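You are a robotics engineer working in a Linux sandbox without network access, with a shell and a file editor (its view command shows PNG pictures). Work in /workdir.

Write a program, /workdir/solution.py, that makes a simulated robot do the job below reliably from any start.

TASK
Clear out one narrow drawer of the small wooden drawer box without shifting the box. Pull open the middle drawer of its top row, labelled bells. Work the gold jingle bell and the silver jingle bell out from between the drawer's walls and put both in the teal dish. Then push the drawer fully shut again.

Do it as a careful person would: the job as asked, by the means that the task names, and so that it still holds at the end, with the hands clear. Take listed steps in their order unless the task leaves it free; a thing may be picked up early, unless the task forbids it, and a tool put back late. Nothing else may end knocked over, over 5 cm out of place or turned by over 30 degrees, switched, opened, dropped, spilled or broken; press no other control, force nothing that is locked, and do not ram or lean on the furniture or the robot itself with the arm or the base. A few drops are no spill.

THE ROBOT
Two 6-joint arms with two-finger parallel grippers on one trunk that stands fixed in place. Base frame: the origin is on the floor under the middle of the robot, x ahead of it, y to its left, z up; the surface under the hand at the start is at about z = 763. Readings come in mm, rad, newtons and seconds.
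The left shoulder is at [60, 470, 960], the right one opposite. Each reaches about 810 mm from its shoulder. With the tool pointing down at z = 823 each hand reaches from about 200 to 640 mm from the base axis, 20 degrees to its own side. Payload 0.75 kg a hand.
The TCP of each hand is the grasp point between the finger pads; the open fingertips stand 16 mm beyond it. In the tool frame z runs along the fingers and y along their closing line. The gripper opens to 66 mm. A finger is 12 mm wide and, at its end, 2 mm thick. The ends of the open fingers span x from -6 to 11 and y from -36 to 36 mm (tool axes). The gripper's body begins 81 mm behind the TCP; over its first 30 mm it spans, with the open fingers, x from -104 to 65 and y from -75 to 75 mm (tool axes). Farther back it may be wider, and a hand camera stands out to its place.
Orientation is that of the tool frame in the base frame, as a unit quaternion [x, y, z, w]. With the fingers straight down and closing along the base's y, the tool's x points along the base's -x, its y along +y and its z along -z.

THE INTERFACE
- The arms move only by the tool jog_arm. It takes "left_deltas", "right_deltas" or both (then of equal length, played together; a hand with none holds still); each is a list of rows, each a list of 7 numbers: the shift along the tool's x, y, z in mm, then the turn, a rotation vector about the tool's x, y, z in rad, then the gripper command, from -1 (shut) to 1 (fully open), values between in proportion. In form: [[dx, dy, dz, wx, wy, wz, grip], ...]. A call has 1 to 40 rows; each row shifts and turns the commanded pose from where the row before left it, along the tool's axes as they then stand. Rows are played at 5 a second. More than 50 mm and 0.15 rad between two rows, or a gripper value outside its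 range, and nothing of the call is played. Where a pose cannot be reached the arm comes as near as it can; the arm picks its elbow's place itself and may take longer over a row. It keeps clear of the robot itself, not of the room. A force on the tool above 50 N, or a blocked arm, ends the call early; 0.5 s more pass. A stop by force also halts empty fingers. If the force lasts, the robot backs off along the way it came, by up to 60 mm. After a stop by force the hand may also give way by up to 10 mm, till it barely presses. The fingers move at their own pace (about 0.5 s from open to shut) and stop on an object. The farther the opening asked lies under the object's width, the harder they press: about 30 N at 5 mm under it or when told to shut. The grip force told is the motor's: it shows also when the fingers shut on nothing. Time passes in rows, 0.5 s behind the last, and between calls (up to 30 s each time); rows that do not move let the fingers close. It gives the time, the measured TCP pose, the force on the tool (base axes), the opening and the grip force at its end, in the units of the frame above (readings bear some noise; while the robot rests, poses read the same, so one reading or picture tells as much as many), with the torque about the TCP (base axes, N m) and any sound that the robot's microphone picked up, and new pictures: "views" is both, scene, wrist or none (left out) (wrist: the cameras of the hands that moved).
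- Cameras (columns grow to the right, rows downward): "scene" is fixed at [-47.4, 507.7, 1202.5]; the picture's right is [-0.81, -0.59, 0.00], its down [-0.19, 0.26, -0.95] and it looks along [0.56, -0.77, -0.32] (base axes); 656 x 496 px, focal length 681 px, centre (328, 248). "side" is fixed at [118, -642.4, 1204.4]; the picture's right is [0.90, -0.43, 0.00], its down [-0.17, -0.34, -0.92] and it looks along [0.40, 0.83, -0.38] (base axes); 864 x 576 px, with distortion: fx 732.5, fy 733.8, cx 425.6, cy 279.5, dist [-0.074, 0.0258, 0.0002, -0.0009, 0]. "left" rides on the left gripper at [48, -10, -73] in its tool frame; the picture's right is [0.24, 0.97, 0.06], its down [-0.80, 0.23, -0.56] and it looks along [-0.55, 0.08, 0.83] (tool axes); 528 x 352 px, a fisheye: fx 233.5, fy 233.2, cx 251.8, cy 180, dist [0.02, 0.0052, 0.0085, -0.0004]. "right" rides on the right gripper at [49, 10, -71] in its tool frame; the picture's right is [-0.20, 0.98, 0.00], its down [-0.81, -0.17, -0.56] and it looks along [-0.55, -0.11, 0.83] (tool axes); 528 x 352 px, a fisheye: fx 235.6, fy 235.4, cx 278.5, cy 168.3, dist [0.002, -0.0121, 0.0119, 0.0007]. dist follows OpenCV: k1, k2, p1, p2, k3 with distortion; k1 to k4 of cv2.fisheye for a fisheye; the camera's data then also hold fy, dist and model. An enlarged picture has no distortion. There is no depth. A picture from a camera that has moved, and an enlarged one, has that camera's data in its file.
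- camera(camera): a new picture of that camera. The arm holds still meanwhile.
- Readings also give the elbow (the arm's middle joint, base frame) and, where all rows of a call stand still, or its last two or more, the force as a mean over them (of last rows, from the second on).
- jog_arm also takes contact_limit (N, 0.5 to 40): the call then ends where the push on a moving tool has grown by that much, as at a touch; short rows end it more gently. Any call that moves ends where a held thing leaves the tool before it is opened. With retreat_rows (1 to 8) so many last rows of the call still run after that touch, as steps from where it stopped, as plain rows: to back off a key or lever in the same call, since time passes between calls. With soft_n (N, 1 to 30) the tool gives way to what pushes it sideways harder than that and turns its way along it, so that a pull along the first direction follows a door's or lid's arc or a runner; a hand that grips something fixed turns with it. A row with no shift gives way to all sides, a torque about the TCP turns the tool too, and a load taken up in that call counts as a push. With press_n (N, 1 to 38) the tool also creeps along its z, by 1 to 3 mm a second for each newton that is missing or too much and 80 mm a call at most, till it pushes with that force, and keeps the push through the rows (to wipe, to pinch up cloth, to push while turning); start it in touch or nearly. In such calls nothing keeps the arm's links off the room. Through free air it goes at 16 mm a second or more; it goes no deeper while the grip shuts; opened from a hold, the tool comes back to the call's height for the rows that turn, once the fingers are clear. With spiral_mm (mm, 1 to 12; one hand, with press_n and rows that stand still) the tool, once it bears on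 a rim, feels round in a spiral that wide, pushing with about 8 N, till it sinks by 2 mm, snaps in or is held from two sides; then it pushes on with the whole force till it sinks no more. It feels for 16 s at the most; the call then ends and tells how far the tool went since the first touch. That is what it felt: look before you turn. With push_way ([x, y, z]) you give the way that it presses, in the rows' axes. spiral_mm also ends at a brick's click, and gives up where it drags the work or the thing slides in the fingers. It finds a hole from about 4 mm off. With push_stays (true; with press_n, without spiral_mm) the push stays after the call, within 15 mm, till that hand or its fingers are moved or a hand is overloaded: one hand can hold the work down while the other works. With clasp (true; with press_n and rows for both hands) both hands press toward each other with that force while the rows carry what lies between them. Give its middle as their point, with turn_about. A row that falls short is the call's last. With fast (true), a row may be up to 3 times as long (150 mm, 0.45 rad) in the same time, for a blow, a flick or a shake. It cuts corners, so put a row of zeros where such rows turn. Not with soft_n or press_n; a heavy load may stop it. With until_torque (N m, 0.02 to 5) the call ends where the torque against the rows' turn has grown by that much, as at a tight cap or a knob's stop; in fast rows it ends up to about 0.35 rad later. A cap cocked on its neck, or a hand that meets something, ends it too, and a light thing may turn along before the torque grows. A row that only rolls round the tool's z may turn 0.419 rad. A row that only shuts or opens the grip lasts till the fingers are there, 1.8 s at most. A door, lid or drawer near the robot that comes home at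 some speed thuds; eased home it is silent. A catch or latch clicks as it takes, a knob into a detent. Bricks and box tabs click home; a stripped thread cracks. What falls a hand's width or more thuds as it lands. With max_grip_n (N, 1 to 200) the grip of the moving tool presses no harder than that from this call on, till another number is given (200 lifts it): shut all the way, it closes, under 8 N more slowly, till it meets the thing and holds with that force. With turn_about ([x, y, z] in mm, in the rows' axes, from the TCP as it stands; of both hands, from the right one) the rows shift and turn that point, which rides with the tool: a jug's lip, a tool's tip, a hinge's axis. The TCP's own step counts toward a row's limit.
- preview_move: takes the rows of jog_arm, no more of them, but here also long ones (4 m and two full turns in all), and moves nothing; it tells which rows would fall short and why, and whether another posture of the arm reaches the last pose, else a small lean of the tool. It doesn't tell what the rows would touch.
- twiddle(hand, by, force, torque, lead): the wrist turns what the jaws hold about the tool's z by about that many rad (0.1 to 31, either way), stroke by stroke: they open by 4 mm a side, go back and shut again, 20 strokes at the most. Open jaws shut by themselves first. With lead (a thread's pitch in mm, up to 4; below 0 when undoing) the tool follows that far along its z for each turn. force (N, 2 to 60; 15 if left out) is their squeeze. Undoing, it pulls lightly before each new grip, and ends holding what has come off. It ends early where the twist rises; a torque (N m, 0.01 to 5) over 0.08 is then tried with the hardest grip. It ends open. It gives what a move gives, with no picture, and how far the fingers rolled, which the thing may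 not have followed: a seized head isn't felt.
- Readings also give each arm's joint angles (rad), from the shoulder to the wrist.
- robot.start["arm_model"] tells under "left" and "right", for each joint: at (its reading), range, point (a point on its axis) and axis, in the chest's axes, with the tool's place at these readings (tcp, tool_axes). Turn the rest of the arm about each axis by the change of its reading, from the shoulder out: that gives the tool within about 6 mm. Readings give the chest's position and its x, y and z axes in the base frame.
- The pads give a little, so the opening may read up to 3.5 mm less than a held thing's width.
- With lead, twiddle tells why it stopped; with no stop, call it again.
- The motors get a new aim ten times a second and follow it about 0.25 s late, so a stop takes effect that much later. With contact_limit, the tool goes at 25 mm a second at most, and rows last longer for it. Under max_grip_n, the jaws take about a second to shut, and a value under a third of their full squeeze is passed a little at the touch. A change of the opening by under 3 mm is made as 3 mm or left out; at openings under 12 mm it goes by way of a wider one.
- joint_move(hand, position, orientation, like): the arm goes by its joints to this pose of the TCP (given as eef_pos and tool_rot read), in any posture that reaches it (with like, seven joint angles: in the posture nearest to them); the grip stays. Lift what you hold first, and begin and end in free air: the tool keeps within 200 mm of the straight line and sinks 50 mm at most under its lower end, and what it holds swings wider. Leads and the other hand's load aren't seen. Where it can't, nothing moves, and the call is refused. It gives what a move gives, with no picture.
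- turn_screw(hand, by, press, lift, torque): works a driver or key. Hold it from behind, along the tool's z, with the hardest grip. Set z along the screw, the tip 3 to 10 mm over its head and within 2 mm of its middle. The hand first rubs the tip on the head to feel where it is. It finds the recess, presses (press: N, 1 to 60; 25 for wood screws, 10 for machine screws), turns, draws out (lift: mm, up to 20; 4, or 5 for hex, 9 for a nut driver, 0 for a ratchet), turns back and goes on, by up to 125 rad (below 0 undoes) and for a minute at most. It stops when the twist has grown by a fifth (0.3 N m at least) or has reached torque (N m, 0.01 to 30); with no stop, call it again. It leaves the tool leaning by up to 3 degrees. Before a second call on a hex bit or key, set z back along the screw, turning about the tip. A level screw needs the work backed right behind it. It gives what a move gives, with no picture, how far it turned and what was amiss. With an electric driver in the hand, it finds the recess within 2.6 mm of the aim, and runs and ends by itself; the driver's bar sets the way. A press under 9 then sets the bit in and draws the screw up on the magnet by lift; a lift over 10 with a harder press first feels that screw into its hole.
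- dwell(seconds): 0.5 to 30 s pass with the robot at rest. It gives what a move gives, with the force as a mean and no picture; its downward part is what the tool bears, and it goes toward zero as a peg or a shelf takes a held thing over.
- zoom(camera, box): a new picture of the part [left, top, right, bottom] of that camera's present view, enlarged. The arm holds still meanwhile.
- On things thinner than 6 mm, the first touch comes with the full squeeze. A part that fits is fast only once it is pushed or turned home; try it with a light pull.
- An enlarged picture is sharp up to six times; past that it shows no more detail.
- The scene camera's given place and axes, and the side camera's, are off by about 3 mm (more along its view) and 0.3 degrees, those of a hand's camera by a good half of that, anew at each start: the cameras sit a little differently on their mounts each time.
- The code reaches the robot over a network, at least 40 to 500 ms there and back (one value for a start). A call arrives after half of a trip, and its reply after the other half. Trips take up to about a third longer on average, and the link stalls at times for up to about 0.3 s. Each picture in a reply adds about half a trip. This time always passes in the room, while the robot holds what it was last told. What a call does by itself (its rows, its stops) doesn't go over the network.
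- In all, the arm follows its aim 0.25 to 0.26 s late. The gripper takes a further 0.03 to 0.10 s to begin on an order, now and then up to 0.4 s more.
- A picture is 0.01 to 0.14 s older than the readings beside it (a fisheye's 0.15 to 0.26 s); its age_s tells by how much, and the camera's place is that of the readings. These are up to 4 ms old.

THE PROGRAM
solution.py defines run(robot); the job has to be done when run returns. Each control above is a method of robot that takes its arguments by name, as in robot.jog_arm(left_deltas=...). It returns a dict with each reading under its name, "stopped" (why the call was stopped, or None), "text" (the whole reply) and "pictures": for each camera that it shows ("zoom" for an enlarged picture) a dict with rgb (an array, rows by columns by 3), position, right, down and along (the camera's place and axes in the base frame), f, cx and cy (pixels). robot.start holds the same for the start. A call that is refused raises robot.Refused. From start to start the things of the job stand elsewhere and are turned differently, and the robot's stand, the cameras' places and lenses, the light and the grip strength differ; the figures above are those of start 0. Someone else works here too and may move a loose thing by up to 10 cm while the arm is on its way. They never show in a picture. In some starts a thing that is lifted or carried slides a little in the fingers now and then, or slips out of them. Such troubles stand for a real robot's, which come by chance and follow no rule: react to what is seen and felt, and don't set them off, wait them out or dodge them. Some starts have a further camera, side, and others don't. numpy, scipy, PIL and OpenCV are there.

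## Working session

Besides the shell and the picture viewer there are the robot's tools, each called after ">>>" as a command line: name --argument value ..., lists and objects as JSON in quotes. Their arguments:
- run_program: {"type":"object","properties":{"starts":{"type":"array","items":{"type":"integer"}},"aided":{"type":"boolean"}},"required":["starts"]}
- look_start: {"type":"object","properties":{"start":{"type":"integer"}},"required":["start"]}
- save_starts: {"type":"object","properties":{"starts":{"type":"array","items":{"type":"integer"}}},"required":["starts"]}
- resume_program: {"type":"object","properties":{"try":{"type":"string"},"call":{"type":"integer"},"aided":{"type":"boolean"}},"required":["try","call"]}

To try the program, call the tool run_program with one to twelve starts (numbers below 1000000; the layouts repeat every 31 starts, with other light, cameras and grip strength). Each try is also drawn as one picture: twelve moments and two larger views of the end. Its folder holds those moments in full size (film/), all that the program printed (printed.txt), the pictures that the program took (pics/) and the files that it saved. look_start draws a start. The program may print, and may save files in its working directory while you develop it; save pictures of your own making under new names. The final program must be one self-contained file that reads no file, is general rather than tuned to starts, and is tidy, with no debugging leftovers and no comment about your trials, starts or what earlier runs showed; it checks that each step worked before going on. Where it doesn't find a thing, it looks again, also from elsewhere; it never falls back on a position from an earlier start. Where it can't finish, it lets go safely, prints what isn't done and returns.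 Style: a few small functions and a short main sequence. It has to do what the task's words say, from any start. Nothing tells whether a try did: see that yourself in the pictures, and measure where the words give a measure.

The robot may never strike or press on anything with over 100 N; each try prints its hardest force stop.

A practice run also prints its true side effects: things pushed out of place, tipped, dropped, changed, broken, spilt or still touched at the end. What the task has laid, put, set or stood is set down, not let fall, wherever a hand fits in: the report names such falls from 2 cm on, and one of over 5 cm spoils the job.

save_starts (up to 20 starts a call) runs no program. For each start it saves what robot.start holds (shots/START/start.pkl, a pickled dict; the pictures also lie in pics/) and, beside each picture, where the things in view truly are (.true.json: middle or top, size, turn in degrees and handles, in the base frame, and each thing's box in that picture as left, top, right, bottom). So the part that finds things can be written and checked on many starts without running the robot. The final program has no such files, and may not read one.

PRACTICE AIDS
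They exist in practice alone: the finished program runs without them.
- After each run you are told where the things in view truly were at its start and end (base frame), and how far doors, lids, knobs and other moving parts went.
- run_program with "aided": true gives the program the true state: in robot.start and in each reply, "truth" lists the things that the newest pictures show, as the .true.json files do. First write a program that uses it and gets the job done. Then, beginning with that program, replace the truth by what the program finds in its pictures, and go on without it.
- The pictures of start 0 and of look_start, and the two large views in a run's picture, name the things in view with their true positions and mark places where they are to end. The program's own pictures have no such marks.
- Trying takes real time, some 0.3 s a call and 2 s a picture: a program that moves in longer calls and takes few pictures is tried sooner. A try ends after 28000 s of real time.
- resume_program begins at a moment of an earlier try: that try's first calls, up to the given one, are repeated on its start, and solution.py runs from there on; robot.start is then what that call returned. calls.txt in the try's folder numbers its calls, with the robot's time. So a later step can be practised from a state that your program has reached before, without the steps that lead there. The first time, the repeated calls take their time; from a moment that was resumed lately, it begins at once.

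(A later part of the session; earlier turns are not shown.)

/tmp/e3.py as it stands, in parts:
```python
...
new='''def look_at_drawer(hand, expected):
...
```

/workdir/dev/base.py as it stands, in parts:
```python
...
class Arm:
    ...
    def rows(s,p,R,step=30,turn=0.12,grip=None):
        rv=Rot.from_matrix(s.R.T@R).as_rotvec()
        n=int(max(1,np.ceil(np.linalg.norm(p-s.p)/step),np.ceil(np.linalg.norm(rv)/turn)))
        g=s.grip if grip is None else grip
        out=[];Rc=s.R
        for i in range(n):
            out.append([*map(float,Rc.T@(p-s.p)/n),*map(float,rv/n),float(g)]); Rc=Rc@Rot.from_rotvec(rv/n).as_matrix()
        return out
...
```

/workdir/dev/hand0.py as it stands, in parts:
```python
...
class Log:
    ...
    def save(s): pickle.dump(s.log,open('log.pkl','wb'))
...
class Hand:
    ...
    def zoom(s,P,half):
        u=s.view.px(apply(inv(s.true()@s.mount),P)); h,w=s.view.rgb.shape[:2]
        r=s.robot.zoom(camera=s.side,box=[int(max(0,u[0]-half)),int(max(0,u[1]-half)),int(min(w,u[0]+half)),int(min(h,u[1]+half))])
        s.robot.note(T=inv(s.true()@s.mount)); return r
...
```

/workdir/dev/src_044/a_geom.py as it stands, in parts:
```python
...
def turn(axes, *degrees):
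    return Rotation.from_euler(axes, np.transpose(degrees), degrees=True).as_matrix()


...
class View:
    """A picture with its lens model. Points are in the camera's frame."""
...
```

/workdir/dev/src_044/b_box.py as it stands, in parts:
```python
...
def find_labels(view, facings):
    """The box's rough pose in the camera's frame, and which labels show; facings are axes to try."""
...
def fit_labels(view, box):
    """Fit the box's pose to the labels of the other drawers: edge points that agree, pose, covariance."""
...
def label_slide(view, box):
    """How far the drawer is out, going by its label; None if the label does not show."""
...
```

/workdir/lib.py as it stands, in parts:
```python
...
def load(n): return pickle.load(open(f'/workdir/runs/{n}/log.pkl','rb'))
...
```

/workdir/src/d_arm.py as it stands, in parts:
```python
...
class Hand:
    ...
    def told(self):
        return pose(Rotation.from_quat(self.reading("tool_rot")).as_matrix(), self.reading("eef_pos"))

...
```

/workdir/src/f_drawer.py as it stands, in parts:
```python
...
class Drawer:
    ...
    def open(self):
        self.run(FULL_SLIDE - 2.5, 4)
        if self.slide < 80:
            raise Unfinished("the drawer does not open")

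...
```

>>> run_program --starts '[7999,8030,8061,8009,8040,8071,8027,8058,8089,8015,8024,8019]'

```text
start 7999: the program ran to its end; ended at 386 s after 197 calls; force stops 0; side effects: none; picture: runs/044_start7999/film.png
truly, at the start (base frame, mm): bells drawer middle [604.0, 139.0, 843.0], slid to 0.0 (shut 0.0, open 95.0); sorting dish middle [429.0, 20.0, 772.0], turned 121.0 degrees; small drawer box middle [613.0, 139.0, 822.0], turned -91.0 degrees; twine drawer middle [602.0, 46.0, 843.0], slid to 0.0 (shut 0.0, open 95.0); buttons drawer middle [605.0, 233.0, 843.0], slid to 0.0 (shut 0.0, open 95.0); spare drawer middle [602.0, 46.0, 782.0], slid to 0.0 (shut 0.0, open 95.0); foam drawer middle [605.0, 233.0, 782.0], slid to 0.0 (shut 0.0, open 95.0); gems drawer middle [604.0, 139.0, 782.0], slid to 0.0 (shut 0.0, open 95.0); large enamel dot middle [610.0, 375.0, 761.0], turned -98.0 degrees; enamel dot backing film middle [628.0, 344.0, 759.0], turned -98.0 degrees; large enamel dot middle [621.0, 373.0, 761.0], turned -98.0 degrees; large enamel dot middle [633.0, 372.0, 761.0], turned -98.0 degrees; large enamel dot middle [644.0, 370.0, 761.0], turned -98.0 degrees; cocoa card middle [617.0, -313.0, 766.0], turned -89.0 degrees; ink pad lid middle [706.0, -159.0, 771.0], turned -74.0 degrees; blue pulpboard tag middle [615.0, 461.0, 759.0], turned -124.0 degrees
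truly, at the end (base frame, mm): bells drawer middle [604.0, 138.0, 843.0], slid to 0.1 (shut 0.0, open 95.0); jingle bell middle [423.0, 7.0, 771.0], turned 22.0 degrees; sorting dish middle [429.0, 20.0, 772.0], turned 121.0 degrees; jingle bell middle [429.0, 34.0, 771.0], turned 34.0 degrees; small drawer box middle [613.0, 138.0, 822.0], turned -91.0 degrees; cream pulpboard tag middle [565.0, 530.0, 759.0], turned -78.0 degrees; buttons drawer middle [605.0, 232.0, 843.0], slid to 0.0 (shut 0.0, open 95.0); large enamel dot middle [610.0, 375.0, 761.0], turned -98.0 degrees; blue pulpboard tag middle [615.0, 461.0, 759.0], turned -124.0 degrees; large enamel dot middle [621.0, 373.0, 761.0], turned -98.0 degrees; clear stamp block middle [624.0, -460.0, 772.0], turned -90.0 degrees
truly, parts that move: bells drawer slides from 0 (shut) to 95 (open) mm: 0 at the start, 0 to 94.2 on the way, 0.1 at the end; twine drawer slides from 0 (shut) to 95 (open) mm: 0 at the start, 0 to 0 on the way, 0 at the end; buttons drawer slides from 0 (shut) to 95 (open) mm: 0 at the start, 0 to 0 on the way, 0 at the end; spare drawer slides from 0 (shut) to 95 (open) mm: 0 at the start, 0 to 0 on the way, 0 at the end; foam drawer slides from 0 (shut) to 95 (open) mm: 0 at the start, 0 to 0 on the way, 0 at the end; gems drawer slides from 0 (shut) to 95 (open) mm: 0 at the start, 0 to 0 on the way, 0 at the end; press crank turns from 0 (shut) to 1080 (open) degrees: 0 at the start, 0 to 0 on the way, 0 at the end; pull tab slides from 0 (shut) to 12 (open) mm: 0 at the start, 0 to 0 on the way, 0 at the end

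start 8030: the program ran to its end; ended at 367 s after 187 calls; force stops 0; side effects: none; picture: runs/044_start8030/film.png
truly, at the start (base frame, mm): bells drawer middle [604.0, 139.0, 843.0], slid to 0.0 (shut 0.0, open 95.0); sorting dish middle [429.0, 20.0, 772.0], turned 121.0 degrees; small drawer box middle [613.0, 139.0, 822.0], turned -91.0 degrees; buttons drawer middle [605.0, 233.0, 843.0], slid to 0.0 (shut 0.0, open 95.0); twine drawer middle [602.0, 46.0, 843.0], slid to 0.0 (shut 0.0, open 95.0); foam drawer middle [605.0, 233.0, 782.0], slid to 0.0 (shut 0.0, open 95.0); spare drawer middle [602.0, 46.0, 782.0], slid to 0.0 (shut 0.0, open 95.0); gems drawer middle [604.0, 139.0, 782.0], slid to 0.0 (shut 0.0, open 95.0); large enamel dot middle [610.0, 375.0, 761.0], turned -98.0 degrees; enamel dot backing film middle [628.0, 344.0, 759.0], turned -98.0 degrees; large enamel dot middle [621.0, 373.0, 761.0], turned -98.0 degrees; large enamel dot middle [633.0, 372.0, 761.0], turned -98.0 degrees; large enamel dot middle [644.0, 370.0, 761.0], turned -98.0 degrees; cocoa card middle [617.0, -313.0, 766.0], turned -89.0 degrees; ink pad lid middle [706.0, -159.0, 771.0], turned -74.0 degrees; cream pulpboard tag middle [565.0, 530.0, 759.0], turned -78.0 degrees
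truly, at the end (base frame, mm): bells drawer middle [603.0, 139.0, 843.0], slid to 0.5 (shut 0.0, open 95.0); jingle bell middle [413.0, 14.0, 771.0], turned -30.0 degrees; sorting dish middle [429.0, 20.0, 772.0], turned 121.0 degrees; jingle bell middle [439.0, 31.0, 771.0], turned -23.0 degrees; small drawer box middle [613.0, 138.0, 822.0], turned -91.0 degrees; cream pulpboard tag middle [565.0, 530.0, 759.0], turned -78.0 degrees; buttons drawer middle [604.0, 232.0, 843.0], slid to 0.0 (shut 0.0, open 95.0); large enamel dot middle [610.0, 375.0, 761.0], turned -98.0 degrees; blue pulpboard tag middle [615.0, 461.0, 759.0], turned -124.0 degrees; large enamel dot middle [621.0, 373.0, 761.0], turned -98.0 degrees
truly, parts that move: bells drawer slides from 0 (shut) to 95 (open) mm: 0 at the start, 0 to 93.6 on the way, 0.5 at the end; buttons drawer slides from 0 (shut) to 95 (open) mm: 0 at the start, 0 to 0 on the way, 0 at the end; twine drawer slides from 0 (shut) to 95 (open) mm: 0 at the start, 0 to 0 on the way, 0 at the end; foam drawer slides from 0 (shut) to 95 (open) mm: 0 at the start, 0 to 0 on the way, 0 at the end; spare drawer slides from 0 (shut) to 95 (open) mm: 0 at the start, 0 to 0 on the way, 0 at the end; gems drawer slides from 0 (shut) to 95 (open) mm: 0 at the start, 0 to 0 on the way, 0 at the end; stamp press lid turns from 0 (shut) to 186 (open) degrees: -1.2 at the start, -1.2 to -1.2 on the way, -1.2 at the end

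start 8061: the program ran to its end; ended at 337 s after 187 calls; force stops 0; side effects: none; picture: runs/044_start8061/film.png
truly, at the start (base frame, mm): bells drawer middle [603.0, 139.0, 843.0], slid to 0.0 (shut 0.0, open 95.0); sorting dish middle [429.0, 20.0, 772.0], turned 121.0 degrees; small drawer box middle [613.0, 139.0, 822.0], turned -91.0 degrees; buttons drawer middle [605.0, 233.0, 843.0], slid to 0.0 (shut 0.0, open 95.0); twine drawer middle [602.0, 46.0, 843.0], slid to 0.0 (shut 0.0, open 95.0); spare drawer middle [602.0, 46.0, 782.0], slid to 0.0 (shut 0.0, open 95.0); foam drawer middle [605.0, 233.0, 782.0], slid to 0.0 (shut 0.0, open 95.0); enamel dot backing film middle [628.0, 344.0, 759.0], turned -98.0 degrees; blue pulpboard tag middle [615.0, 461.0, 759.0], turned -124.0 degrees; cream pulpboard tag middle [565.0, 530.0, 759.0], turned -78.0 degrees; gems drawer middle [603.0, 139.0, 782.0], slid to 0.0 (shut 0.0, open 95.0); cocoa card middle [617.0, -313.0, 766.0], turned -89.0 degrees; ink pad lid middle [706.0, -159.0, 771.0], turned -74.0 degrees
truly, at the end (base frame, mm): bells drawer middle [603.0, 138.0, 843.0], slid to 0.0 (shut 0.0, open 95.0); jingle bell middle [417.0, 17.0, 771.0], turned -24.0 degrees; sorting dish middle [429.0, 20.0, 772.0], turned 121.0 degrees; jingle bell middle [439.0, 29.0, 771.0], turned -22.0 degrees; small drawer box middle [613.0, 138.0, 822.0], turned -90.0 degrees; cream pulpboard tag middle [565.0, 530.0, 759.0], turned -78.0 degrees; buttons drawer middle [604.0, 231.0, 843.0], slid to 0.0 (shut 0.0, open 95.0); blue pulpboard tag middle [615.0, 461.0, 759.0], turned -124.0 degrees
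truly, parts that move: bells drawer slides from 0 (shut) to 95 (open) mm: 0 at the start, 0 to 95 on the way, 0 at the end; buttons drawer slides from 0 (shut) to 95 (open) mm: 0 at the start, 0 to 0 on the way, 0 at the end; twine drawer slides from 0 (shut) to 95 (open) mm: 0 at the start, 0 to 0 on the way, 0 at the end; spare drawer slides from 0 (shut) to 95 (open) mm: 0 at the start, 0 to 0 on the way, 0 at the end; foam drawer slides from 0 (shut) to 95 (open) mm: 0 at the start, 0 to 0 on the way, 0 at the end; gems drawer slides from 0 (shut) to 95 (open) mm: 0 at the start, 0 to 0 on the way, 0 at the end; stamp press lid turns from 0 (shut) to 186 (open) degrees: -1.2 at the start, -1.2 to -1.2 on the way, -1.2 at the end; press crank turns from 0 (shut) to 1080 (open) degrees: 0 at the start, 0 to 0 on the way, 0 at the end

start 8009: the program ran to its end; ended at 338 s after 181 calls; force stops 0; side effects: none; picture: runs/044_start8009/film.png
truly, at the start (base frame, mm): bells drawer middle [628.0, -65.0, 845.0], slid to 0.0 (shut 0.0, open 95.0); sorting dish middle [434.0, -176.0, 775.0], turned -69.0 degrees; small drawer box middle [638.0, -66.0, 825.0], turned -94.0 degrees; buttons drawer middle [635.0, 28.0, 845.0], slid to 0.0 (shut 0.0, open 95.0); small enamel dot middle [589.0, 135.0, 763.0], turned -121.0 degrees; twine drawer middle [622.0, -158.0, 845.0], slid to 0.0 (shut 0.0, open 95.0); small enamel dot middle [599.0, 130.0, 763.0], turned -121.0 degrees; small enamel dot middle [609.0, 124.0, 763.0], turned -121.0 degrees; foam drawer middle [635.0, 28.0, 784.0], slid to 0.0 (shut 0.0, open 95.0); blue pulpboard tag middle [564.0, 237.0, 762.0], turned -142.0 degrees; enamel dot backing film middle [613.0, 154.0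, 761.0], turned -121.0 degrees; gems drawer middle [628.0, -65.0, 784.0], slid to 0.0 (shut 0.0, open 95.0); spare drawer middle [622.0, -158.0, 784.0], slid to 0.0 (shut 0.0, open 95.0); cream pulpboard tag middle [580.0, 333.0, 762.0], turned -59.0 degrees
truly, at the end (base frame, mm): bells drawer middle [629.0, -65.0, 845.0], slid to 0.0 (shut 0.0, open 95.0); jingle bell middle [448.0, -177.0, 774.0], turned 13.0 degrees; sorting dish middle [434.0, -176.0, 775.0], turned -69.0 degrees; jingle bell middle [424.0, -167.0, 774.0], turned 111.0 degrees; small drawer box middle [639.0, -65.0, 825.0], turned -94.0 degrees; cream pulpboard tag middle [580.0, 333.0, 762.0], turned -59.0 degrees
truly, parts that move: bells drawer slides from 0 (shut) to 95 (open) mm: 0 at the start, 0 to 94.5 on the way, 0 at the end; buttons drawer slides from 0 (shut) to 95 (open) mm: 0 at the start, 0 to 0 on the way, 0 at the end; twine drawer slides from 0 (shut) to 95 (open) mm: 0 at the start, 0 to 0 on the way, 0 at the end; foam drawer slides from 0 (shut) to 95 (open) mm: 0 at the start, 0 to 0 on the way, 0 at the end; gems drawer slides from 0 (shut) to 95 (open) mm: 0 at the start, 0 to 0 on the way, 0 at the end; spare drawer slides from 0 (shut) to 95 (open) mm: 0 at the start, 0 to 0 on the way, 0 at the end; press crank turns from 0 (shut) to 1080 (open) degrees: 0 at the start, 0 to 0 on the way, 0 at the end; stamp press lid turns from 0 (shut) to 186 (open) degrees: -1.2 at the start, -1.2 to -1.2 on the way, -1.2 at the end

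start 8040: the program ran to its end; ended at 351 s after 185 calls; force stops 0; side effects: none; picture: runs/044_start8040/film.png
truly, at the start (base frame, mm): bells drawer middle [628.0, -65.0, 845.0], slid to 0.0 (shut 0.0, open 95.0); sorting dish middle [434.0, -176.0, 775.0], turned -69.0 degrees; small drawer box middle [638.0, -65.0, 825.0], turned -94.0 degrees; buttons drawer middle [635.0, 28.0, 845.0], slid to 0.0 (shut 0.0, open 95.0); blue pulpboard tag middle [564.0, 237.0, 762.0], turned -142.0 degrees; enamel dot backing film middle [613.0, 154.0, 761.0], turned -121.0 degrees; foam drawer middle [635.0, 28.0, 784.0], slid to 0.0 (shut 0.0, open 95.0); twine drawer middle [622.0, -158.0, 845.0], slid to 0.0 (shut 0.0, open 95.0); gems drawer middle [628.0, -65.0, 784.0], slid to 0.0 (shut 0.0, open 95.0); cream pulpboard tag middle [580.0, 333.0, 762.0], turned -59.0 degrees; spare drawer middle [622.0, -158.0, 784.0], slid to 0.0 (shut 0.0, open 95.0)
truly, at the end (base frame, mm): bells drawer middle [628.0, -64.0, 845.0], slid to 0.0 (shut 0.0, open 95.0); jingle bell middle [442.0, -188.0, 774.0], turned -25.0 degrees; sorting dish middle [434.0, -176.0, 775.0], turned -69.0 degrees; jingle bell middle [430.0, -163.0, 774.0], turned 64.0 degrees; small drawer box middle [638.0, -65.0, 825.0], turned -94.0 degrees; cream pulpboard tag middle [580.0, 333.0, 762.0], turned -59.0 degrees; cocoa card middle [616.0, -518.0, 769.0], turned -92.0 degrees; blue pulpboard tag middle [564.0, 237.0, 762.0], turned -142.0 degrees
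truly, parts that move: bells drawer slides from 0 (shut) to 95 (open) mm: 0 at the start, 0 to 95 on the way, 0 at the end; buttons drawer slides from 0 (shut) to 95 (open) mm: 0 at the start, 0 to 0 on the way, 0 at the end; foam drawer slides from 0 (shut) to 95 (open) mm: 0 at the start, 0 to 0 on the way, 0 at the end; twine drawer slides from 0 (shut) to 95 (open) mm: 0 at the start, 0 to 0 on the way, 0 at the end; gems drawer slides from 0 (shut) to 95 (open) mm: 0 at the start, 0 to 0 on the way, 0 at the end; spare drawer slides from 0 (shut) to 95 (open) mm: 0 at the start, 0 to 0 on the way, 0 at the end; press crank turns from 0 (shut) to 1080 (open) degrees: 0 at the start, 0 to 0 on the way, 0 at the end; stamp press lid turns from 0 (shut) to 186 (open) degrees: -1.2 at the start, -1.2 to -1.2 on the way, -1.2 at the end

start 8071: the program ran to its end; ended at 341 s after 184 calls; force stops 0; side effects: none; picture: runs/044_start8071/film.png
truly, at the start (base frame, mm): bells drawer middle [628.0, -65.0, 845.0], slid to 0.0 (shut 0.0, open 95.0); sorting dish middle [434.0, -176.0, 775.0], turned -69.0 degrees; small drawer box middle [638.0, -66.0, 825.0], turned -94.0 degrees; twine drawer middle [622.0, -158.0, 845.0], slid to 0.0 (shut 0.0, open 95.0); spare drawer middle [622.0, -158.0, 784.0], slid to 0.0 (shut 0.0, open 95.0); gems drawer middle [628.0, -65.0, 784.0], slid to 0.0 (shut 0.0, open 95.0); buttons drawer middle [635.0, 28.0, 845.0], slid to 0.0 (shut 0.0, open 95.0); ink pad lid middle [714.0, -368.0, 774.0], turned -77.0 degrees; cocoa card middle [616.0, -518.0, 769.0], turned -92.0 degrees; foam drawer middle [635.0, 28.0, 784.0], slid to 0.0 (shut 0.0, open 95.0); blue pulpboard tag middle [564.0, 237.0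, 762.0], turned -142.0 degrees; enamel dot backing film middle [613.0, 154.0, 761.0], turned -121.0 degrees; glass craft mat middle [689.0, -534.0, 764.0], turned -94.0 degrees
truly, at the end (base frame, mm): bells drawer middle [630.0, -63.0, 845.0], slid to 0.1 (shut 0.0, open 95.0); jingle bell middle [443.0, -203.0, 773.0], turned -27.0 degrees; sorting dish middle [434.0, -176.0, 775.0], turned -69.0 degrees; jingle bell middle [436.0, -163.0, 774.0], turned 54.0 degrees; small drawer box middle [640.0, -64.0, 825.0], turned -94.0 degrees; cream pulpboard tag middle [580.0, 333.0, 762.0], turned -59.0 degrees; cocoa card middle [616.0, -518.0, 769.0], turned -92.0 degrees
truly, parts that move: bells drawer slides from 0 (shut) to 95 (open) mm: 0 at the start, 0 to 94.3 on the way, 0.1 at the end; twine drawer slides from 0 (shut) to 95 (open) mm: 0 at the start, 0 to 0 on the way, 0 at the end; spare drawer slides from 0 (shut) to 95 (open) mm: 0 at the start, 0 to 0 on the way, 0 at the end; gems drawer slides from 0 (shut) to 95 (open) mm: 0 at the start, 0 to 0 on the way, 0 at the end; buttons drawer slides from 0 (shut) to 95 (open) mm: 0 at the start, 0 to 0 on the way, 0 at the end; foam drawer slides from 0 (shut) to 95 (open) mm: 0 at the start, 0 to 0 on the way, 0 at the end; press crank turns from 0 (shut) to 1080 (open) degrees: 0 at the start, 0 to 0 on the way, 0 at the end; stamp press lid turns from 0 (shut) to 186 (open) degrees: -1.2 at the start, -1.2 to -1.2 on the way, -1.2 at the end

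start 8027: the program ran to its end; ended at 438 s after 199 calls; force stops 0; side effects: none; picture: runs/044_start8027/film.png
truly, at the start (base frame, mm): bells drawer middle [639.0, 73.0, 848.0], slid to 0.0 (shut 0.0, open 95.0); sorting dish middle [442.0, -96.0, 777.0], turned -100.0 degrees; small drawer box middle [648.0, 72.0, 827.0], turned -96.0 degrees; buttons drawer middle [649.0, 166.0, 848.0], slid to 0.0 (shut 0.0, open 95.0); twine drawer middle [628.0, -20.0, 848.0], slid to 0.0 (shut 0.0, open 95.0); enamel dot backing film middle [609.0, 322.0, 764.0], turned -87.0 degrees; spare drawer middle [628.0, -20.0, 787.0], slid to 0.0 (shut 0.0, open 95.0); foam drawer middle [649.0, 166.0, 787.0], slid to 0.0 (shut 0.0, open 95.0); gems drawer middle [639.0, 73.0, 787.0], slid to 0.0 (shut 0.0, open 95.0); blue pulpboard tag middle [671.0, 401.0, 764.0], turned -107.0 degrees; cocoa card middle [606.0, -379.0, 771.0], turned -94.0 degrees; cream pulpboard tag middle [634.0, 467.0, 764.0], turned -102.0 degrees
truly, at the end (base frame, mm): bells drawer middle [637.0, 71.0, 848.0], slid to 0.7 (shut 0.0, open 95.0); jingle bell middle [430.0, -94.0, 778.0], turned -173.0 degrees; sorting dish middle [443.0, -95.0, 777.0], turned -100.0 degrees; jingle bell middle [456.0, -105.0, 777.0], turned -166.0 degrees; small drawer box middle [647.0, 70.0, 827.0], turned -96.0 degrees; large enamel dot middle [585.0, 348.0, 766.0], turned -87.0 degrees; large enamel dot middle [597.0, 349.0, 766.0], turned -87.0 degrees; cocoa card middle [606.0, -379.0, 771.0], turned -94.0 degrees; large enamel dot middle [608.0, 350.0, 766.0], turned -87.0 degrees; enamel dot backing film middle [609.0, 322.0, 764.0], turned -87.0 degrees; pull tab middle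 [621.0, -457.0, 771.0], slid to -0.0 (shut 0.0, open 12.0)
truly, parts that move: bells drawer slides from 0 (shut) to 95 (open) mm: 0 at the start, 0 to 95 on the way, 0.7 at the end; buttons drawer slides from 0 (shut) to 95 (open) mm: 0 at the start, 0 to 0 on the way, 0 at the end; twine drawer slides from 0 (shut) to 95 (open) mm: 0 at the start, 0 to 0 on the way, 0 at the end; spare drawer slides from 0 (shut) to 95 (open) mm: 0 at the start, 0 to 0 on the way, 0 at the end; foam drawer slides from 0 (shut) to 95 (open) mm: 0 at the start, 0 to 0 on the way, 0 at the end; gems drawer slides from 0 (shut) to 95 (open) mm: 0 at the start, 0 to 0 on the way, 0 at the end; pull tab slides from 0 (shut) to 12 (open) mm: -0 at the start, -0 to -0 on the way, -0 at the end; stamp press lid turns from 0 (shut) to 186 (open) degrees: -1.2 at the start, -1.2 to -1.2 on the way, -1.2 at the end

start 8058: the program ran to its end; ended at 390 s after 203 calls; force stops 0; side effects: none; picture: runs/044_start8058/film.png
truly, at the start (base frame, mm): bells drawer middle [639.0, 73.0, 848.0], slid to 0.0 (shut 0.0, open 95.0); sorting dish middle [442.0, -96.0, 777.0], turned -100.0 degrees; small drawer box middle [648.0, 72.0, 827.0], turned -96.0 degrees; twine drawer middle [628.0, -20.0, 848.0], slid to 0.0 (shut 0.0, open 95.0); buttons drawer middle [649.0, 166.0, 848.0], slid to 0.0 (shut 0.0, open 95.0)
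truly, at the end (base frame, mm): bells drawer middle [638.0, 72.0, 848.0], slid to 0.4 (shut 0.0, open 95.0); jingle bell middle [451.0, -86.0, 777.0], turned 163.0 degrees; sorting dish middle [444.0, -94.0, 777.0], turned -99.0 degrees; jingle bell middle [448.0, -110.0, 777.0], turned -172.0 degrees; small drawer box middle [648.0, 71.0, 827.0], turned -96.0 degrees; large enamel dot middle [585.0, 348.0, 766.0], turned -87.0 degrees; small enamel dot middle [586.0, 337.0, 765.0], turned -87.0 degrees; small enamel dot middle [587.0, 328.0, 765.0], turned -87.0 degrees; small enamel dot middle [587.0, 320.0, 765.0], turned -87.0 degrees; large enamel dot middle [597.0, 349.0, 766.0], turned -87.0 degrees; small enamel dot middle [588.0, 311.0, 765.0], turned -87.0 degrees; cocoa card middle [606.0, -379.0, 771.0], turned -94.0 degrees; small enamel dot middle [588.0, 302.0, 765.0], turned -87.0 degrees; clear stamp block middle [599.0, -525.0, 776.0], turned -96.0 degrees; small enamel dot middle [599.0, 320.0, 765.0], turned -87.0 degrees; small enamel dot middle [589.0, 293.0, 765.0], turned -87.0 degrees
truly, parts that move: bells drawer slides from 0 (shut) to 95 (open) mm: 0 at the start, 0 to 94 on the way, 0.4 at the end; twine drawer slides from 0 (shut) to 95 (open) mm: 0 at the start, 0 to 0 on the way, 0 at the end; buttons drawer slides from 0 (shut) to 95 (open) mm: 0 at the start, 0 to 0 on the way, 0 at the end; pull tab slides from 0 (shut) to 12 (open) mm: -0 at the start, -0 to -0 on the way, -0 at the end; gems drawer slides from 0 (shut) to 95 (open) mm: 0 at the start, 0 to 0 on the way, 0 at the end; spare drawer slides from 0 (shut) to 95 (open) mm: 0 at the start, 0 to 0 on the way, 0 at the end; foam drawer slides from 0 (shut) to 95 (open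) mm: 0 at the start, 0 to 0 on the way, 0 at the end; stamp press lid turns from 0 (shut) to 186 (open) degrees: -1.2 at the start, -1.2 to -1.2 on the way, -1.2 at the end

start 8089: the program ran to its end; ended at 410 s after 198 calls; force stops 0; side effects: none; picture: runs/044_start8089/film.png
truly, at the start (base frame, mm): bells drawer middle [639.0, 73.0, 848.0], slid to 0.0 (shut 0.0, open 95.0); sorting dish middle [442.0, -96.0, 777.0], turned -100.0 degrees; small drawer box middle [648.0, 72.0, 827.0], turned -96.0 degrees; buttons drawer middle [649.0, 166.0, 848.0], slid to 0.0 (shut 0.0, open 95.0); twine drawer middle [628.0, -20.0, 848.0], slid to 0.0 (shut 0.0, open 95.0); enamel dot backing film middle [609.0, 322.0, 764.0], turned -87.0 degrees; foam drawer middle [649.0, 166.0, 787.0], slid to 0.0 (shut 0.0, open 95.0); gems drawer middle [639.0, 73.0, 787.0], slid to 0.0 (shut 0.0, open 95.0); spare drawer middle [628.0, -20.0, 787.0], slid to 0.0 (shut 0.0, open 95.0)
truly, at the end (base frame, mm): bells drawer middle [638.0, 72.0, 848.0], slid to 0.3 (shut 0.0, open 95.0); jingle bell middle [454.0, -88.0, 777.0], turned 161.0 degrees; sorting dish middle [442.0, -94.0, 777.0], turned -99.0 degrees; jingle bell middle [451.0, -110.0, 777.0], turned -166.0 degrees; small drawer box middle [648.0, 71.0, 827.0], turned -96.0 degrees; large enamel dot middle [585.0, 348.0, 766.0], turned -87.0 degrees; large enamel dot middle [597.0, 349.0, 766.0], turned -87.0 degrees; cocoa card middle [606.0, -379.0, 771.0], turned -94.0 degrees; clear stamp block middle [599.0, -525.0, 776.0], turned -96.0 degrees; large enamel dot middle [608.0, 350.0, 766.0], turned -87.0 degrees; enamel dot backing film middle [609.0, 322.0, 764.0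], turned -87.0 degrees; pull tab middle [621.0, -457.0, 771.0], slid to -0.0 (shut 0.0, open 12.0); large enamel dot middle [620.0, 350.0, 766.0], turned -87.0 degrees
truly, parts that move: bells drawer slides from 0 (shut) to 95 (open) mm: 0 at the start, 0 to 95 on the way, 0.3 at the end; buttons drawer slides from 0 (shut) to 95 (open) mm: 0 at the start, 0 to 0 on the way, 0 at the end; twine drawer slides from 0 (shut) to 95 (open) mm: 0 at the start, 0 to 0 on the way, 0 at the end; foam drawer slides from 0 (shut) to 95 (open) mm: 0 at the start, 0 to 0.1 on the way, 0.1 at the end; gems drawer slides from 0 (shut) to 95 (open) mm: 0 at the start, 0 to 0 on the way, 0 at the end; spare drawer slides from 0 (shut) to 95 (open) mm: 0 at the start, 0 to 0 on the way, 0 at the end; pull tab slides from 0 (shut) to 12 (open) mm: -0 at the start, -0 to -0 on the way, -0 at the end; stamp press lid turns from 0 (shut) to 186 (open) degrees: -1.2 at the start, -1.2 to -1.2 on the way, -1.2 at the end

start 8015: the program ran to its end; ended at 269 s after 166 calls; force stops 0; side effects: none; picture: runs/044_start8015/film.png
truly, at the start (base frame, mm): bells drawer middle [550.0, 793.0, 844.0], slid to 0.0 (shut 0.0, open 95.0); sorting dish middle [407.0, 597.0, 772.0], turned 1.0 degrees; small drawer box middle [560.0, 795.0, 824.0], turned -84.0 degrees; front of the card base middle [420.0, -192.0, 760.0], turned to -0.0 degrees (shut 0.0, open 178.0); folded red card base middle [420.0, -192.0, 760.0], turned -84.0 degrees; twine drawer middle [560.0, 701.0, 844.0], slid to 0.0 (shut 0.0, open 95.0); cocoa card middle [619.0, 346.0, 768.0], turned -82.0 degrees; blank pulpboard tag middle [599.0, -31.0, 760.0], turned -80.0 degrees; spare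 drawer middle [560.0, 701.0, 783.0], slid to 0.0 (shut 0.0, open 95.0); ink pad lid middle [688.0, 510.0, 772.0], turned -67.0 degrees; kraft pulpboard tag middle [636.0, -97.0, 760.0], turned -98.0 degrees; glass craft mat middle [693.0, 343.0, 763.0], turned -84.0 degrees; clear stamp block middle [644.0, 201.0, 773.0], turned -83.0 degrees; tag with a heart outline middle [614.0, -170.0, 760.0], turned -82.0 degrees; gems drawer middle [550.0, 793.0, 783.0], slid to 0.0 (shut 0.0, open 95.0)
truly, at the end (base frame, mm): bells drawer middle [552.0, 795.0, 844.0], slid to 0.0 (shut 0.0, open 95.0); jingle bell middle [413.0, 610.0, 772.0], turned 175.0 degrees; sorting dish middle [407.0, 597.0, 772.0], turned 1.0 degrees; jingle bell middle [416.0, 583.0, 772.0], turned 68.0 degrees; small drawer box middle [562.0, 796.0, 824.0], turned -84.0 degrees; front of the card base middle [420.0, -192.0, 760.0], turned to -0.0 degrees (shut 0.0, open 178.0); folded red card base middle [420.0, -192.0, 760.0], turned -84.0 degrees; cocoa card middle [619.0, 346.0, 768.0], turned -82.0 degrees; twine spool middle [537.0, 717.0, 848.0], turned -84.0 degrees; twine drawer middle [561.0, 702.0, 844.0], slid to 0.0 (shut 0.0, open 95.0)
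truly, parts that move: bells drawer slides from 0 (shut) to 95 (open) mm: 0 at the start, 0 to 95 on the way, 0 at the end; front of the card base turns from 0 (shut) to 178 (open) degrees: -0 at the start, -0 to -0 on the way, -0 at the end; twine drawer slides from 0 (shut) to 95 (open) mm: 0 at the start, 0 to 0 on the way, 0 at the end; spare drawer slides from 0 (shut) to 95 (open) mm: 0 at the start, 0 to 0 on the way, 0 at the end; gems drawer slides from 0 (shut) to 95 (open) mm: 0 at the start, 0 to 0 on the way, 0 at the end; pull tab slides from 0 (shut) to 12 (open) mm: 0 at the start, 0 to 0 on the way, 0 at the end; buttons drawer slides from 0 (shut) to 95 (open) mm: 0 at the start, 0 to 0 on the way, 0 at the end; foam drawer slides from 0 (shut) to 95 (open) mm: 0 at the start, 0 to 0 on the way, 0 at the end

start 8024: the program ran to its end; ended at 548 s after 240 calls; force stops 0; side effects: none; picture: runs/044_start8024/film.png
truly, at the start (base frame, mm): bells drawer middle [634.0, -18.0, 846.0], slid to 0.0 (shut 0.0, open 95.0); sorting dish middle [464.0, -176.0, 775.0], turned 116.0 degrees; small drawer box middle [644.0, -18.0, 825.0], turned -93.0 degrees; twine drawer middle [629.0, -111.0, 846.0], slid to 0.0 (shut 0.0, open 95.0); buttons drawer middle [639.0, 75.0, 846.0], slid to 0.0 (shut 0.0, open 95.0); spare drawer middle [629.0, -111.0, 785.0], slid to 0.0 (shut 0.0, open 95.0); small enamel dot middle [602.0, 176.0, 763.0], turned -120.0 degrees; small enamel dot middle [612.0, 170.0, 763.0], turned -120.0 degrees; gems drawer middle [634.0, -18.0, 785.0], slid to 0.0 (shut 0.0, open 95.0); foam drawer middle [639.0, 75.0, 785.0], slid to 0.0 (shut 0.0, open 95.0); enamel dot backing film middle [615.0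, 200.0, 762.0], turned -120.0 degrees; blue pulpboard tag middle [606.0, 284.0, 762.0], turned -118.0 degrees
truly, at the end (base frame, mm): bells drawer middle [637.0, -15.0, 846.0], slid to 0.0 (shut 0.0, open 95.0); jingle bell middle [476.0, -184.0, 774.0], turned -11.0 degrees; sorting dish middle [464.0, -176.0, 775.0], turned 116.0 degrees; jingle bell middle [455.0, -163.0, 774.0], turned -63.0 degrees; small drawer box middle [647.0, -15.0, 825.0], turned -91.0 degrees; cocoa card middle [629.0, -471.0, 769.0], turned -91.0 degrees
truly, parts that move: bells drawer slides from 0 (shut) to 95 (open) mm: 0 at the start, 0 to 93.8 on the way, 0 at the end; twine drawer slides from 0 (shut) to 95 (open) mm: 0 at the start, 0 to 0 on the way, 0 at the end; buttons drawer slides from 0 (shut) to 95 (open) mm: 0 at the start, 0 to 0 on the way, 0 at the end; spare drawer slides from 0 (shut) to 95 (open) mm: 0 at the start, 0 to 0 on the way, 0 at the end; gems drawer slides from 0 (shut) to 95 (open) mm: 0 at the start, 0 to 0 on the way, 0 at the end; foam drawer slides from 0 (shut) to 95 (open) mm: 0 at the start, 0 to 0 on the way, 0 at the end; press crank turns from 0 (shut) to 1080 (open) degrees: 0 at the start, 0 to 0 on the way, 0 at the end; stamp press lid turns from 0 (shut) to 186 (open) degrees: -1.2 at the start, -1.2 to -1.2 on the way, -1.2 at the end

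start 8019: the program ran to its end; ended at 433 s after 223 calls; force stops 0; side effects: none; picture: runs/044_start8019/film.png
truly, at the start (base frame, mm): bells drawer middle [622.0, 42.0, 845.0], slid to 0.0 (shut 0.0, open 95.0); sorting dish middle [445.0, -61.0, 773.0], turned 55.0 degrees; small drawer box middle [632.0, 41.0, 824.0], turned -93.0 degrees; twine drawer middle [617.0, -51.0, 845.0], slid to 0.0 (shut 0.0, open 95.0); spare drawer middle [617.0, -51.0, 784.0], slid to 0.0 (shut 0.0, open 95.0); gems drawer middle [622.0, 42.0, 784.0], slid to 0.0 (shut 0.0, open 95.0); buttons drawer middle [628.0, 135.0, 845.0], slid to 0.0 (shut 0.0, open 95.0); foam drawer middle [628.0, 135.0, 784.0], slid to 0.0 (shut 0.0, open 95.0)
truly, at the end (base frame, mm): bells drawer middle [621.0, 40.0, 845.0], slid to 0.4 (shut 0.0, open 95.0); jingle bell middle [456.0, -65.0, 775.0], turned 96.0 degrees; sorting dish middle [444.0, -60.0, 773.0], turned 55.0 degrees; jingle bell middle [439.0, -75.0, 774.0], turned 147.0 degrees; small drawer box middle [631.0, 40.0, 824.0], turned -94.0 degrees; large enamel dot middle [544.0, 291.0, 763.0], turned -89.0 degrees; large enamel dot middle [556.0, 292.0, 763.0], turned -89.0 degrees; large enamel dot middle [567.0, 292.0, 763.0], turned -89.0 degrees; large enamel dot middle [579.0, 292.0, 763.0], turned -89.0 degrees; enamel dot backing film middle [567.0, 264.0, 761.0], turned -89.0 degrees; cocoa card middle [613.0, -411.0, 768.0], turned -91.0 degrees
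truly, parts that move: bells drawer slides from 0 (shut) to 95 (open) mm: 0 at the start, 0 to 93.7 on the way, 0.4 at the end; twine drawer slides from 0 (shut) to 95 (open) mm: 0 at the start, 0 to 0 on the way, 0 at the end; spare drawer slides from 0 (shut) to 95 (open) mm: 0 at the start, 0 to 0 on the way, 0 at the end; gems drawer slides from 0 (shut) to 95 (open) mm: 0 at the start, 0 to 0 on the way, 0 at the end; buttons drawer slides from 0 (shut) to 95 (open) mm: 0 at the start, 0 to 0 on the way, 0 at the end; foam drawer slides from 0 (shut) to 95 (open) mm: 0 at the start, 0 to 0 on the way, 0 at the end; press crank turns from 0 (shut) to 1080 (open) degrees: 0 at the start, 0 to 0 on the way, 0 at the end; stamp press lid turns from 0 (shut) to 186 (open) degrees: -1.2 at the start, -1.2 to -1.2 on the way, -1.2 at the end
```

```bash
cd /workdir; wc -c runs/044_*/printed.txt | tail -1; cat > mz2.py <<'E'
import sys,glob,os
from PIL import Image, ImageDraw
out=sys.argv[1]; rows=[]
for r in sys.argv[2:]:
    z=sorted(glob.glob(f"runs/{r}/pics/*zoom.png")); keep=[];last=-9
    for p in z:
        n=int(os.path.basename(p)[:3])
        if n-last>5: keep.append(p)
        last=n
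    rows.append((r,keep))
W=H=180; C=max(len(k) for _,k in rows)
m=Image.new("RGB",(W*C,H*len(rows)))
for j,(r,k) in enumerate(rows):
    for i,p in enumerate(k):
        im=Image.open(p).convert("RGB"); im.thumbnail((W,H))
        ImageDraw.Draw(im).text((3,3),r[9:]+' '+os.path.basename(p)[:3],fill=(255,255,0)); m.paste(im,(i*W,j*H))
m.save(out)
E
python mz2.py v/z.png 044_start8024 044_start8019 044_start8071
```

```text
0 total
```

View /workdir/v/z.png

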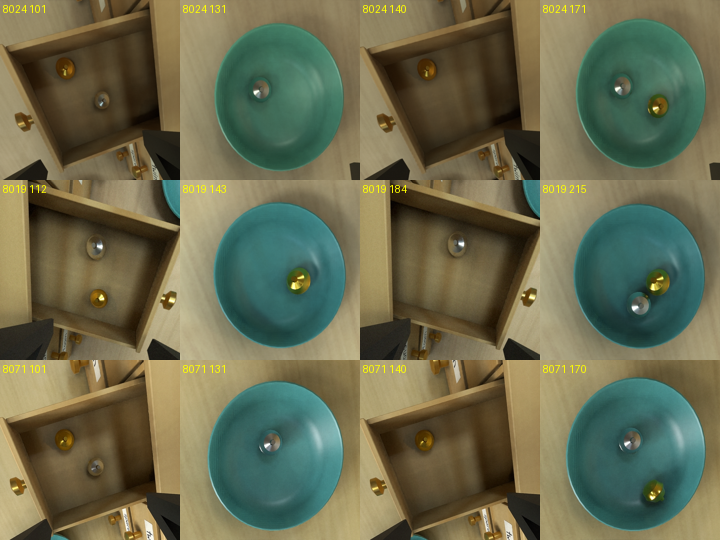

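```bash
cd /workdir && ls runs/044_start8024/pics | grep png | awk -F_ '$1>=172' | tr '\n' ' '; cat runs/044_start8024/pics/$(ls runs/044_start8024/pics | grep 'right.json' | tail -1) | head -c 600; echo; cat > t84.py <<'E'
from lib import *
import os
from PIL import Image
run=sys.argv[1]; first=int(sys.argv[2]); yaw=float(sys.argv[3])
for p in sorted(glob.glob(f'runs/{run}/pics/*.png')):
    b=os.path.basename(p)
    if int(b[:3])<first or not ('left' in b or 'right' in b): continue
    d=json.load(open(p[:-4]+'.json')); d['rgb']=np.array(Image.open(p).convert('RGB'))
    v=View(d); box,shown=find_labels(v,[v.told[:3,:3].T@turn('XYZ',0,0,yaw)])
    if box is None: print(b,'none'); continue
    a,box,_=fit_labels(v,box); s=label_slide(v,box)
    print(b,shown.sum(),a,'cam',inv(box)[:3,3],'slide',None if s is None else round(s,2))
E
python t84.py 044_start8024 172 -3
```

```text
173_right.png 174_zoom.png 178_right.png 188_right.png 192_right.png 194_right.png 196_right.png 198_right.png 201_right.png 203_right.png 216_left.png 220_right.png 229_right.png 235_right.png 248_left.png 251_right.png 260_right.png 263_right.png 276_left.png 280_right.png {"position": [441.8, -24.3, 1000.4], "right": [0.1499, 0.9532, 0.2626], "down": [0.384, -0.3009, 0.8729], "along": [0.911, -0.03, -0.4111], "f": 234.9, "cx": 270.4, "cy": 169.5, "fy": 234.6, "dist": [-0.0151, -0.0004, 0.011, 0.0006], "model": "fisheye", "age_s": 0.179}
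173_right.png none
  label contrast 0.48 slide 94.3
178_right.png 5 96 cam [-226.    -7.8  150.3] slide 94.29
  label contrast 0.06 slide 56.3
188_right.png 2 37 cam [-198.2    6.4  101.6] slide None
192_right.png none
  label contrast 0.16 slide 1.5
194_right.png 2 46 cam [-192.    18.6   81.1] slide 1.51
  label contrast 0.29 slide 0.1
196_right.png 2 53 cam [-173.8   18.    79.6] slide 0.11
  label contrast 0.28 slide 0.3
198_right.png 3 54 cam [-165.7   17.1   83.1] slide 0.27
  label contrast 0.50 slide 0.2
201_right.png 3 58 cam [-145.5   17.2   79.7] slide 0.17
  label contrast 0.62 slide 8.5
203_right.png 4 101 cam [-116.1   17.4   17.4] slide 8.46
  label contrast 0.56 slide 0.8
216_left.png 6 134 cam [-132.6   10.3  148. ] slide 0.83
  label contrast 0.50 slide 1.0
220_right.png 6 125 cam [-133.4  -10.   148.5] slide 0.99
  label contrast 0.47 slide -0.5
229_right.png 4 85 cam [-121.8   14.8   22.6] slide -0.45
  label contrast 0.37 slide 92.2
235_right.png 4 102 cam [-106.    16.4   19.1] slide 92.23
  label contrast 0.55 slide 1.0
248_left.png 6 132 cam [-132.8   12.   147.1] slide 0.99
  label contrast 0.50 slide 1.1
251_right.png 6 126 cam [-132.2  -10.8  150. ] slide 1.1
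  label contrast 0.53 slide -0.1
260_right.png 4 91 cam [-121.2   17.4   24. ] slide -0.12
  label contrast 0.33 slide -1.3
263_right.png 4 104 cam [-106.3   16.3   18.9] slide -1.26
  label contrast 0.52 slide 0.1
276_left.png 6 137 cam [-171.1   39.8  168.9] slide 0.12
  label contrast 0.49 slide 0.2
280_right.png 6 127 cam [-130.9  -10.4  151.9] slide 0.23
```

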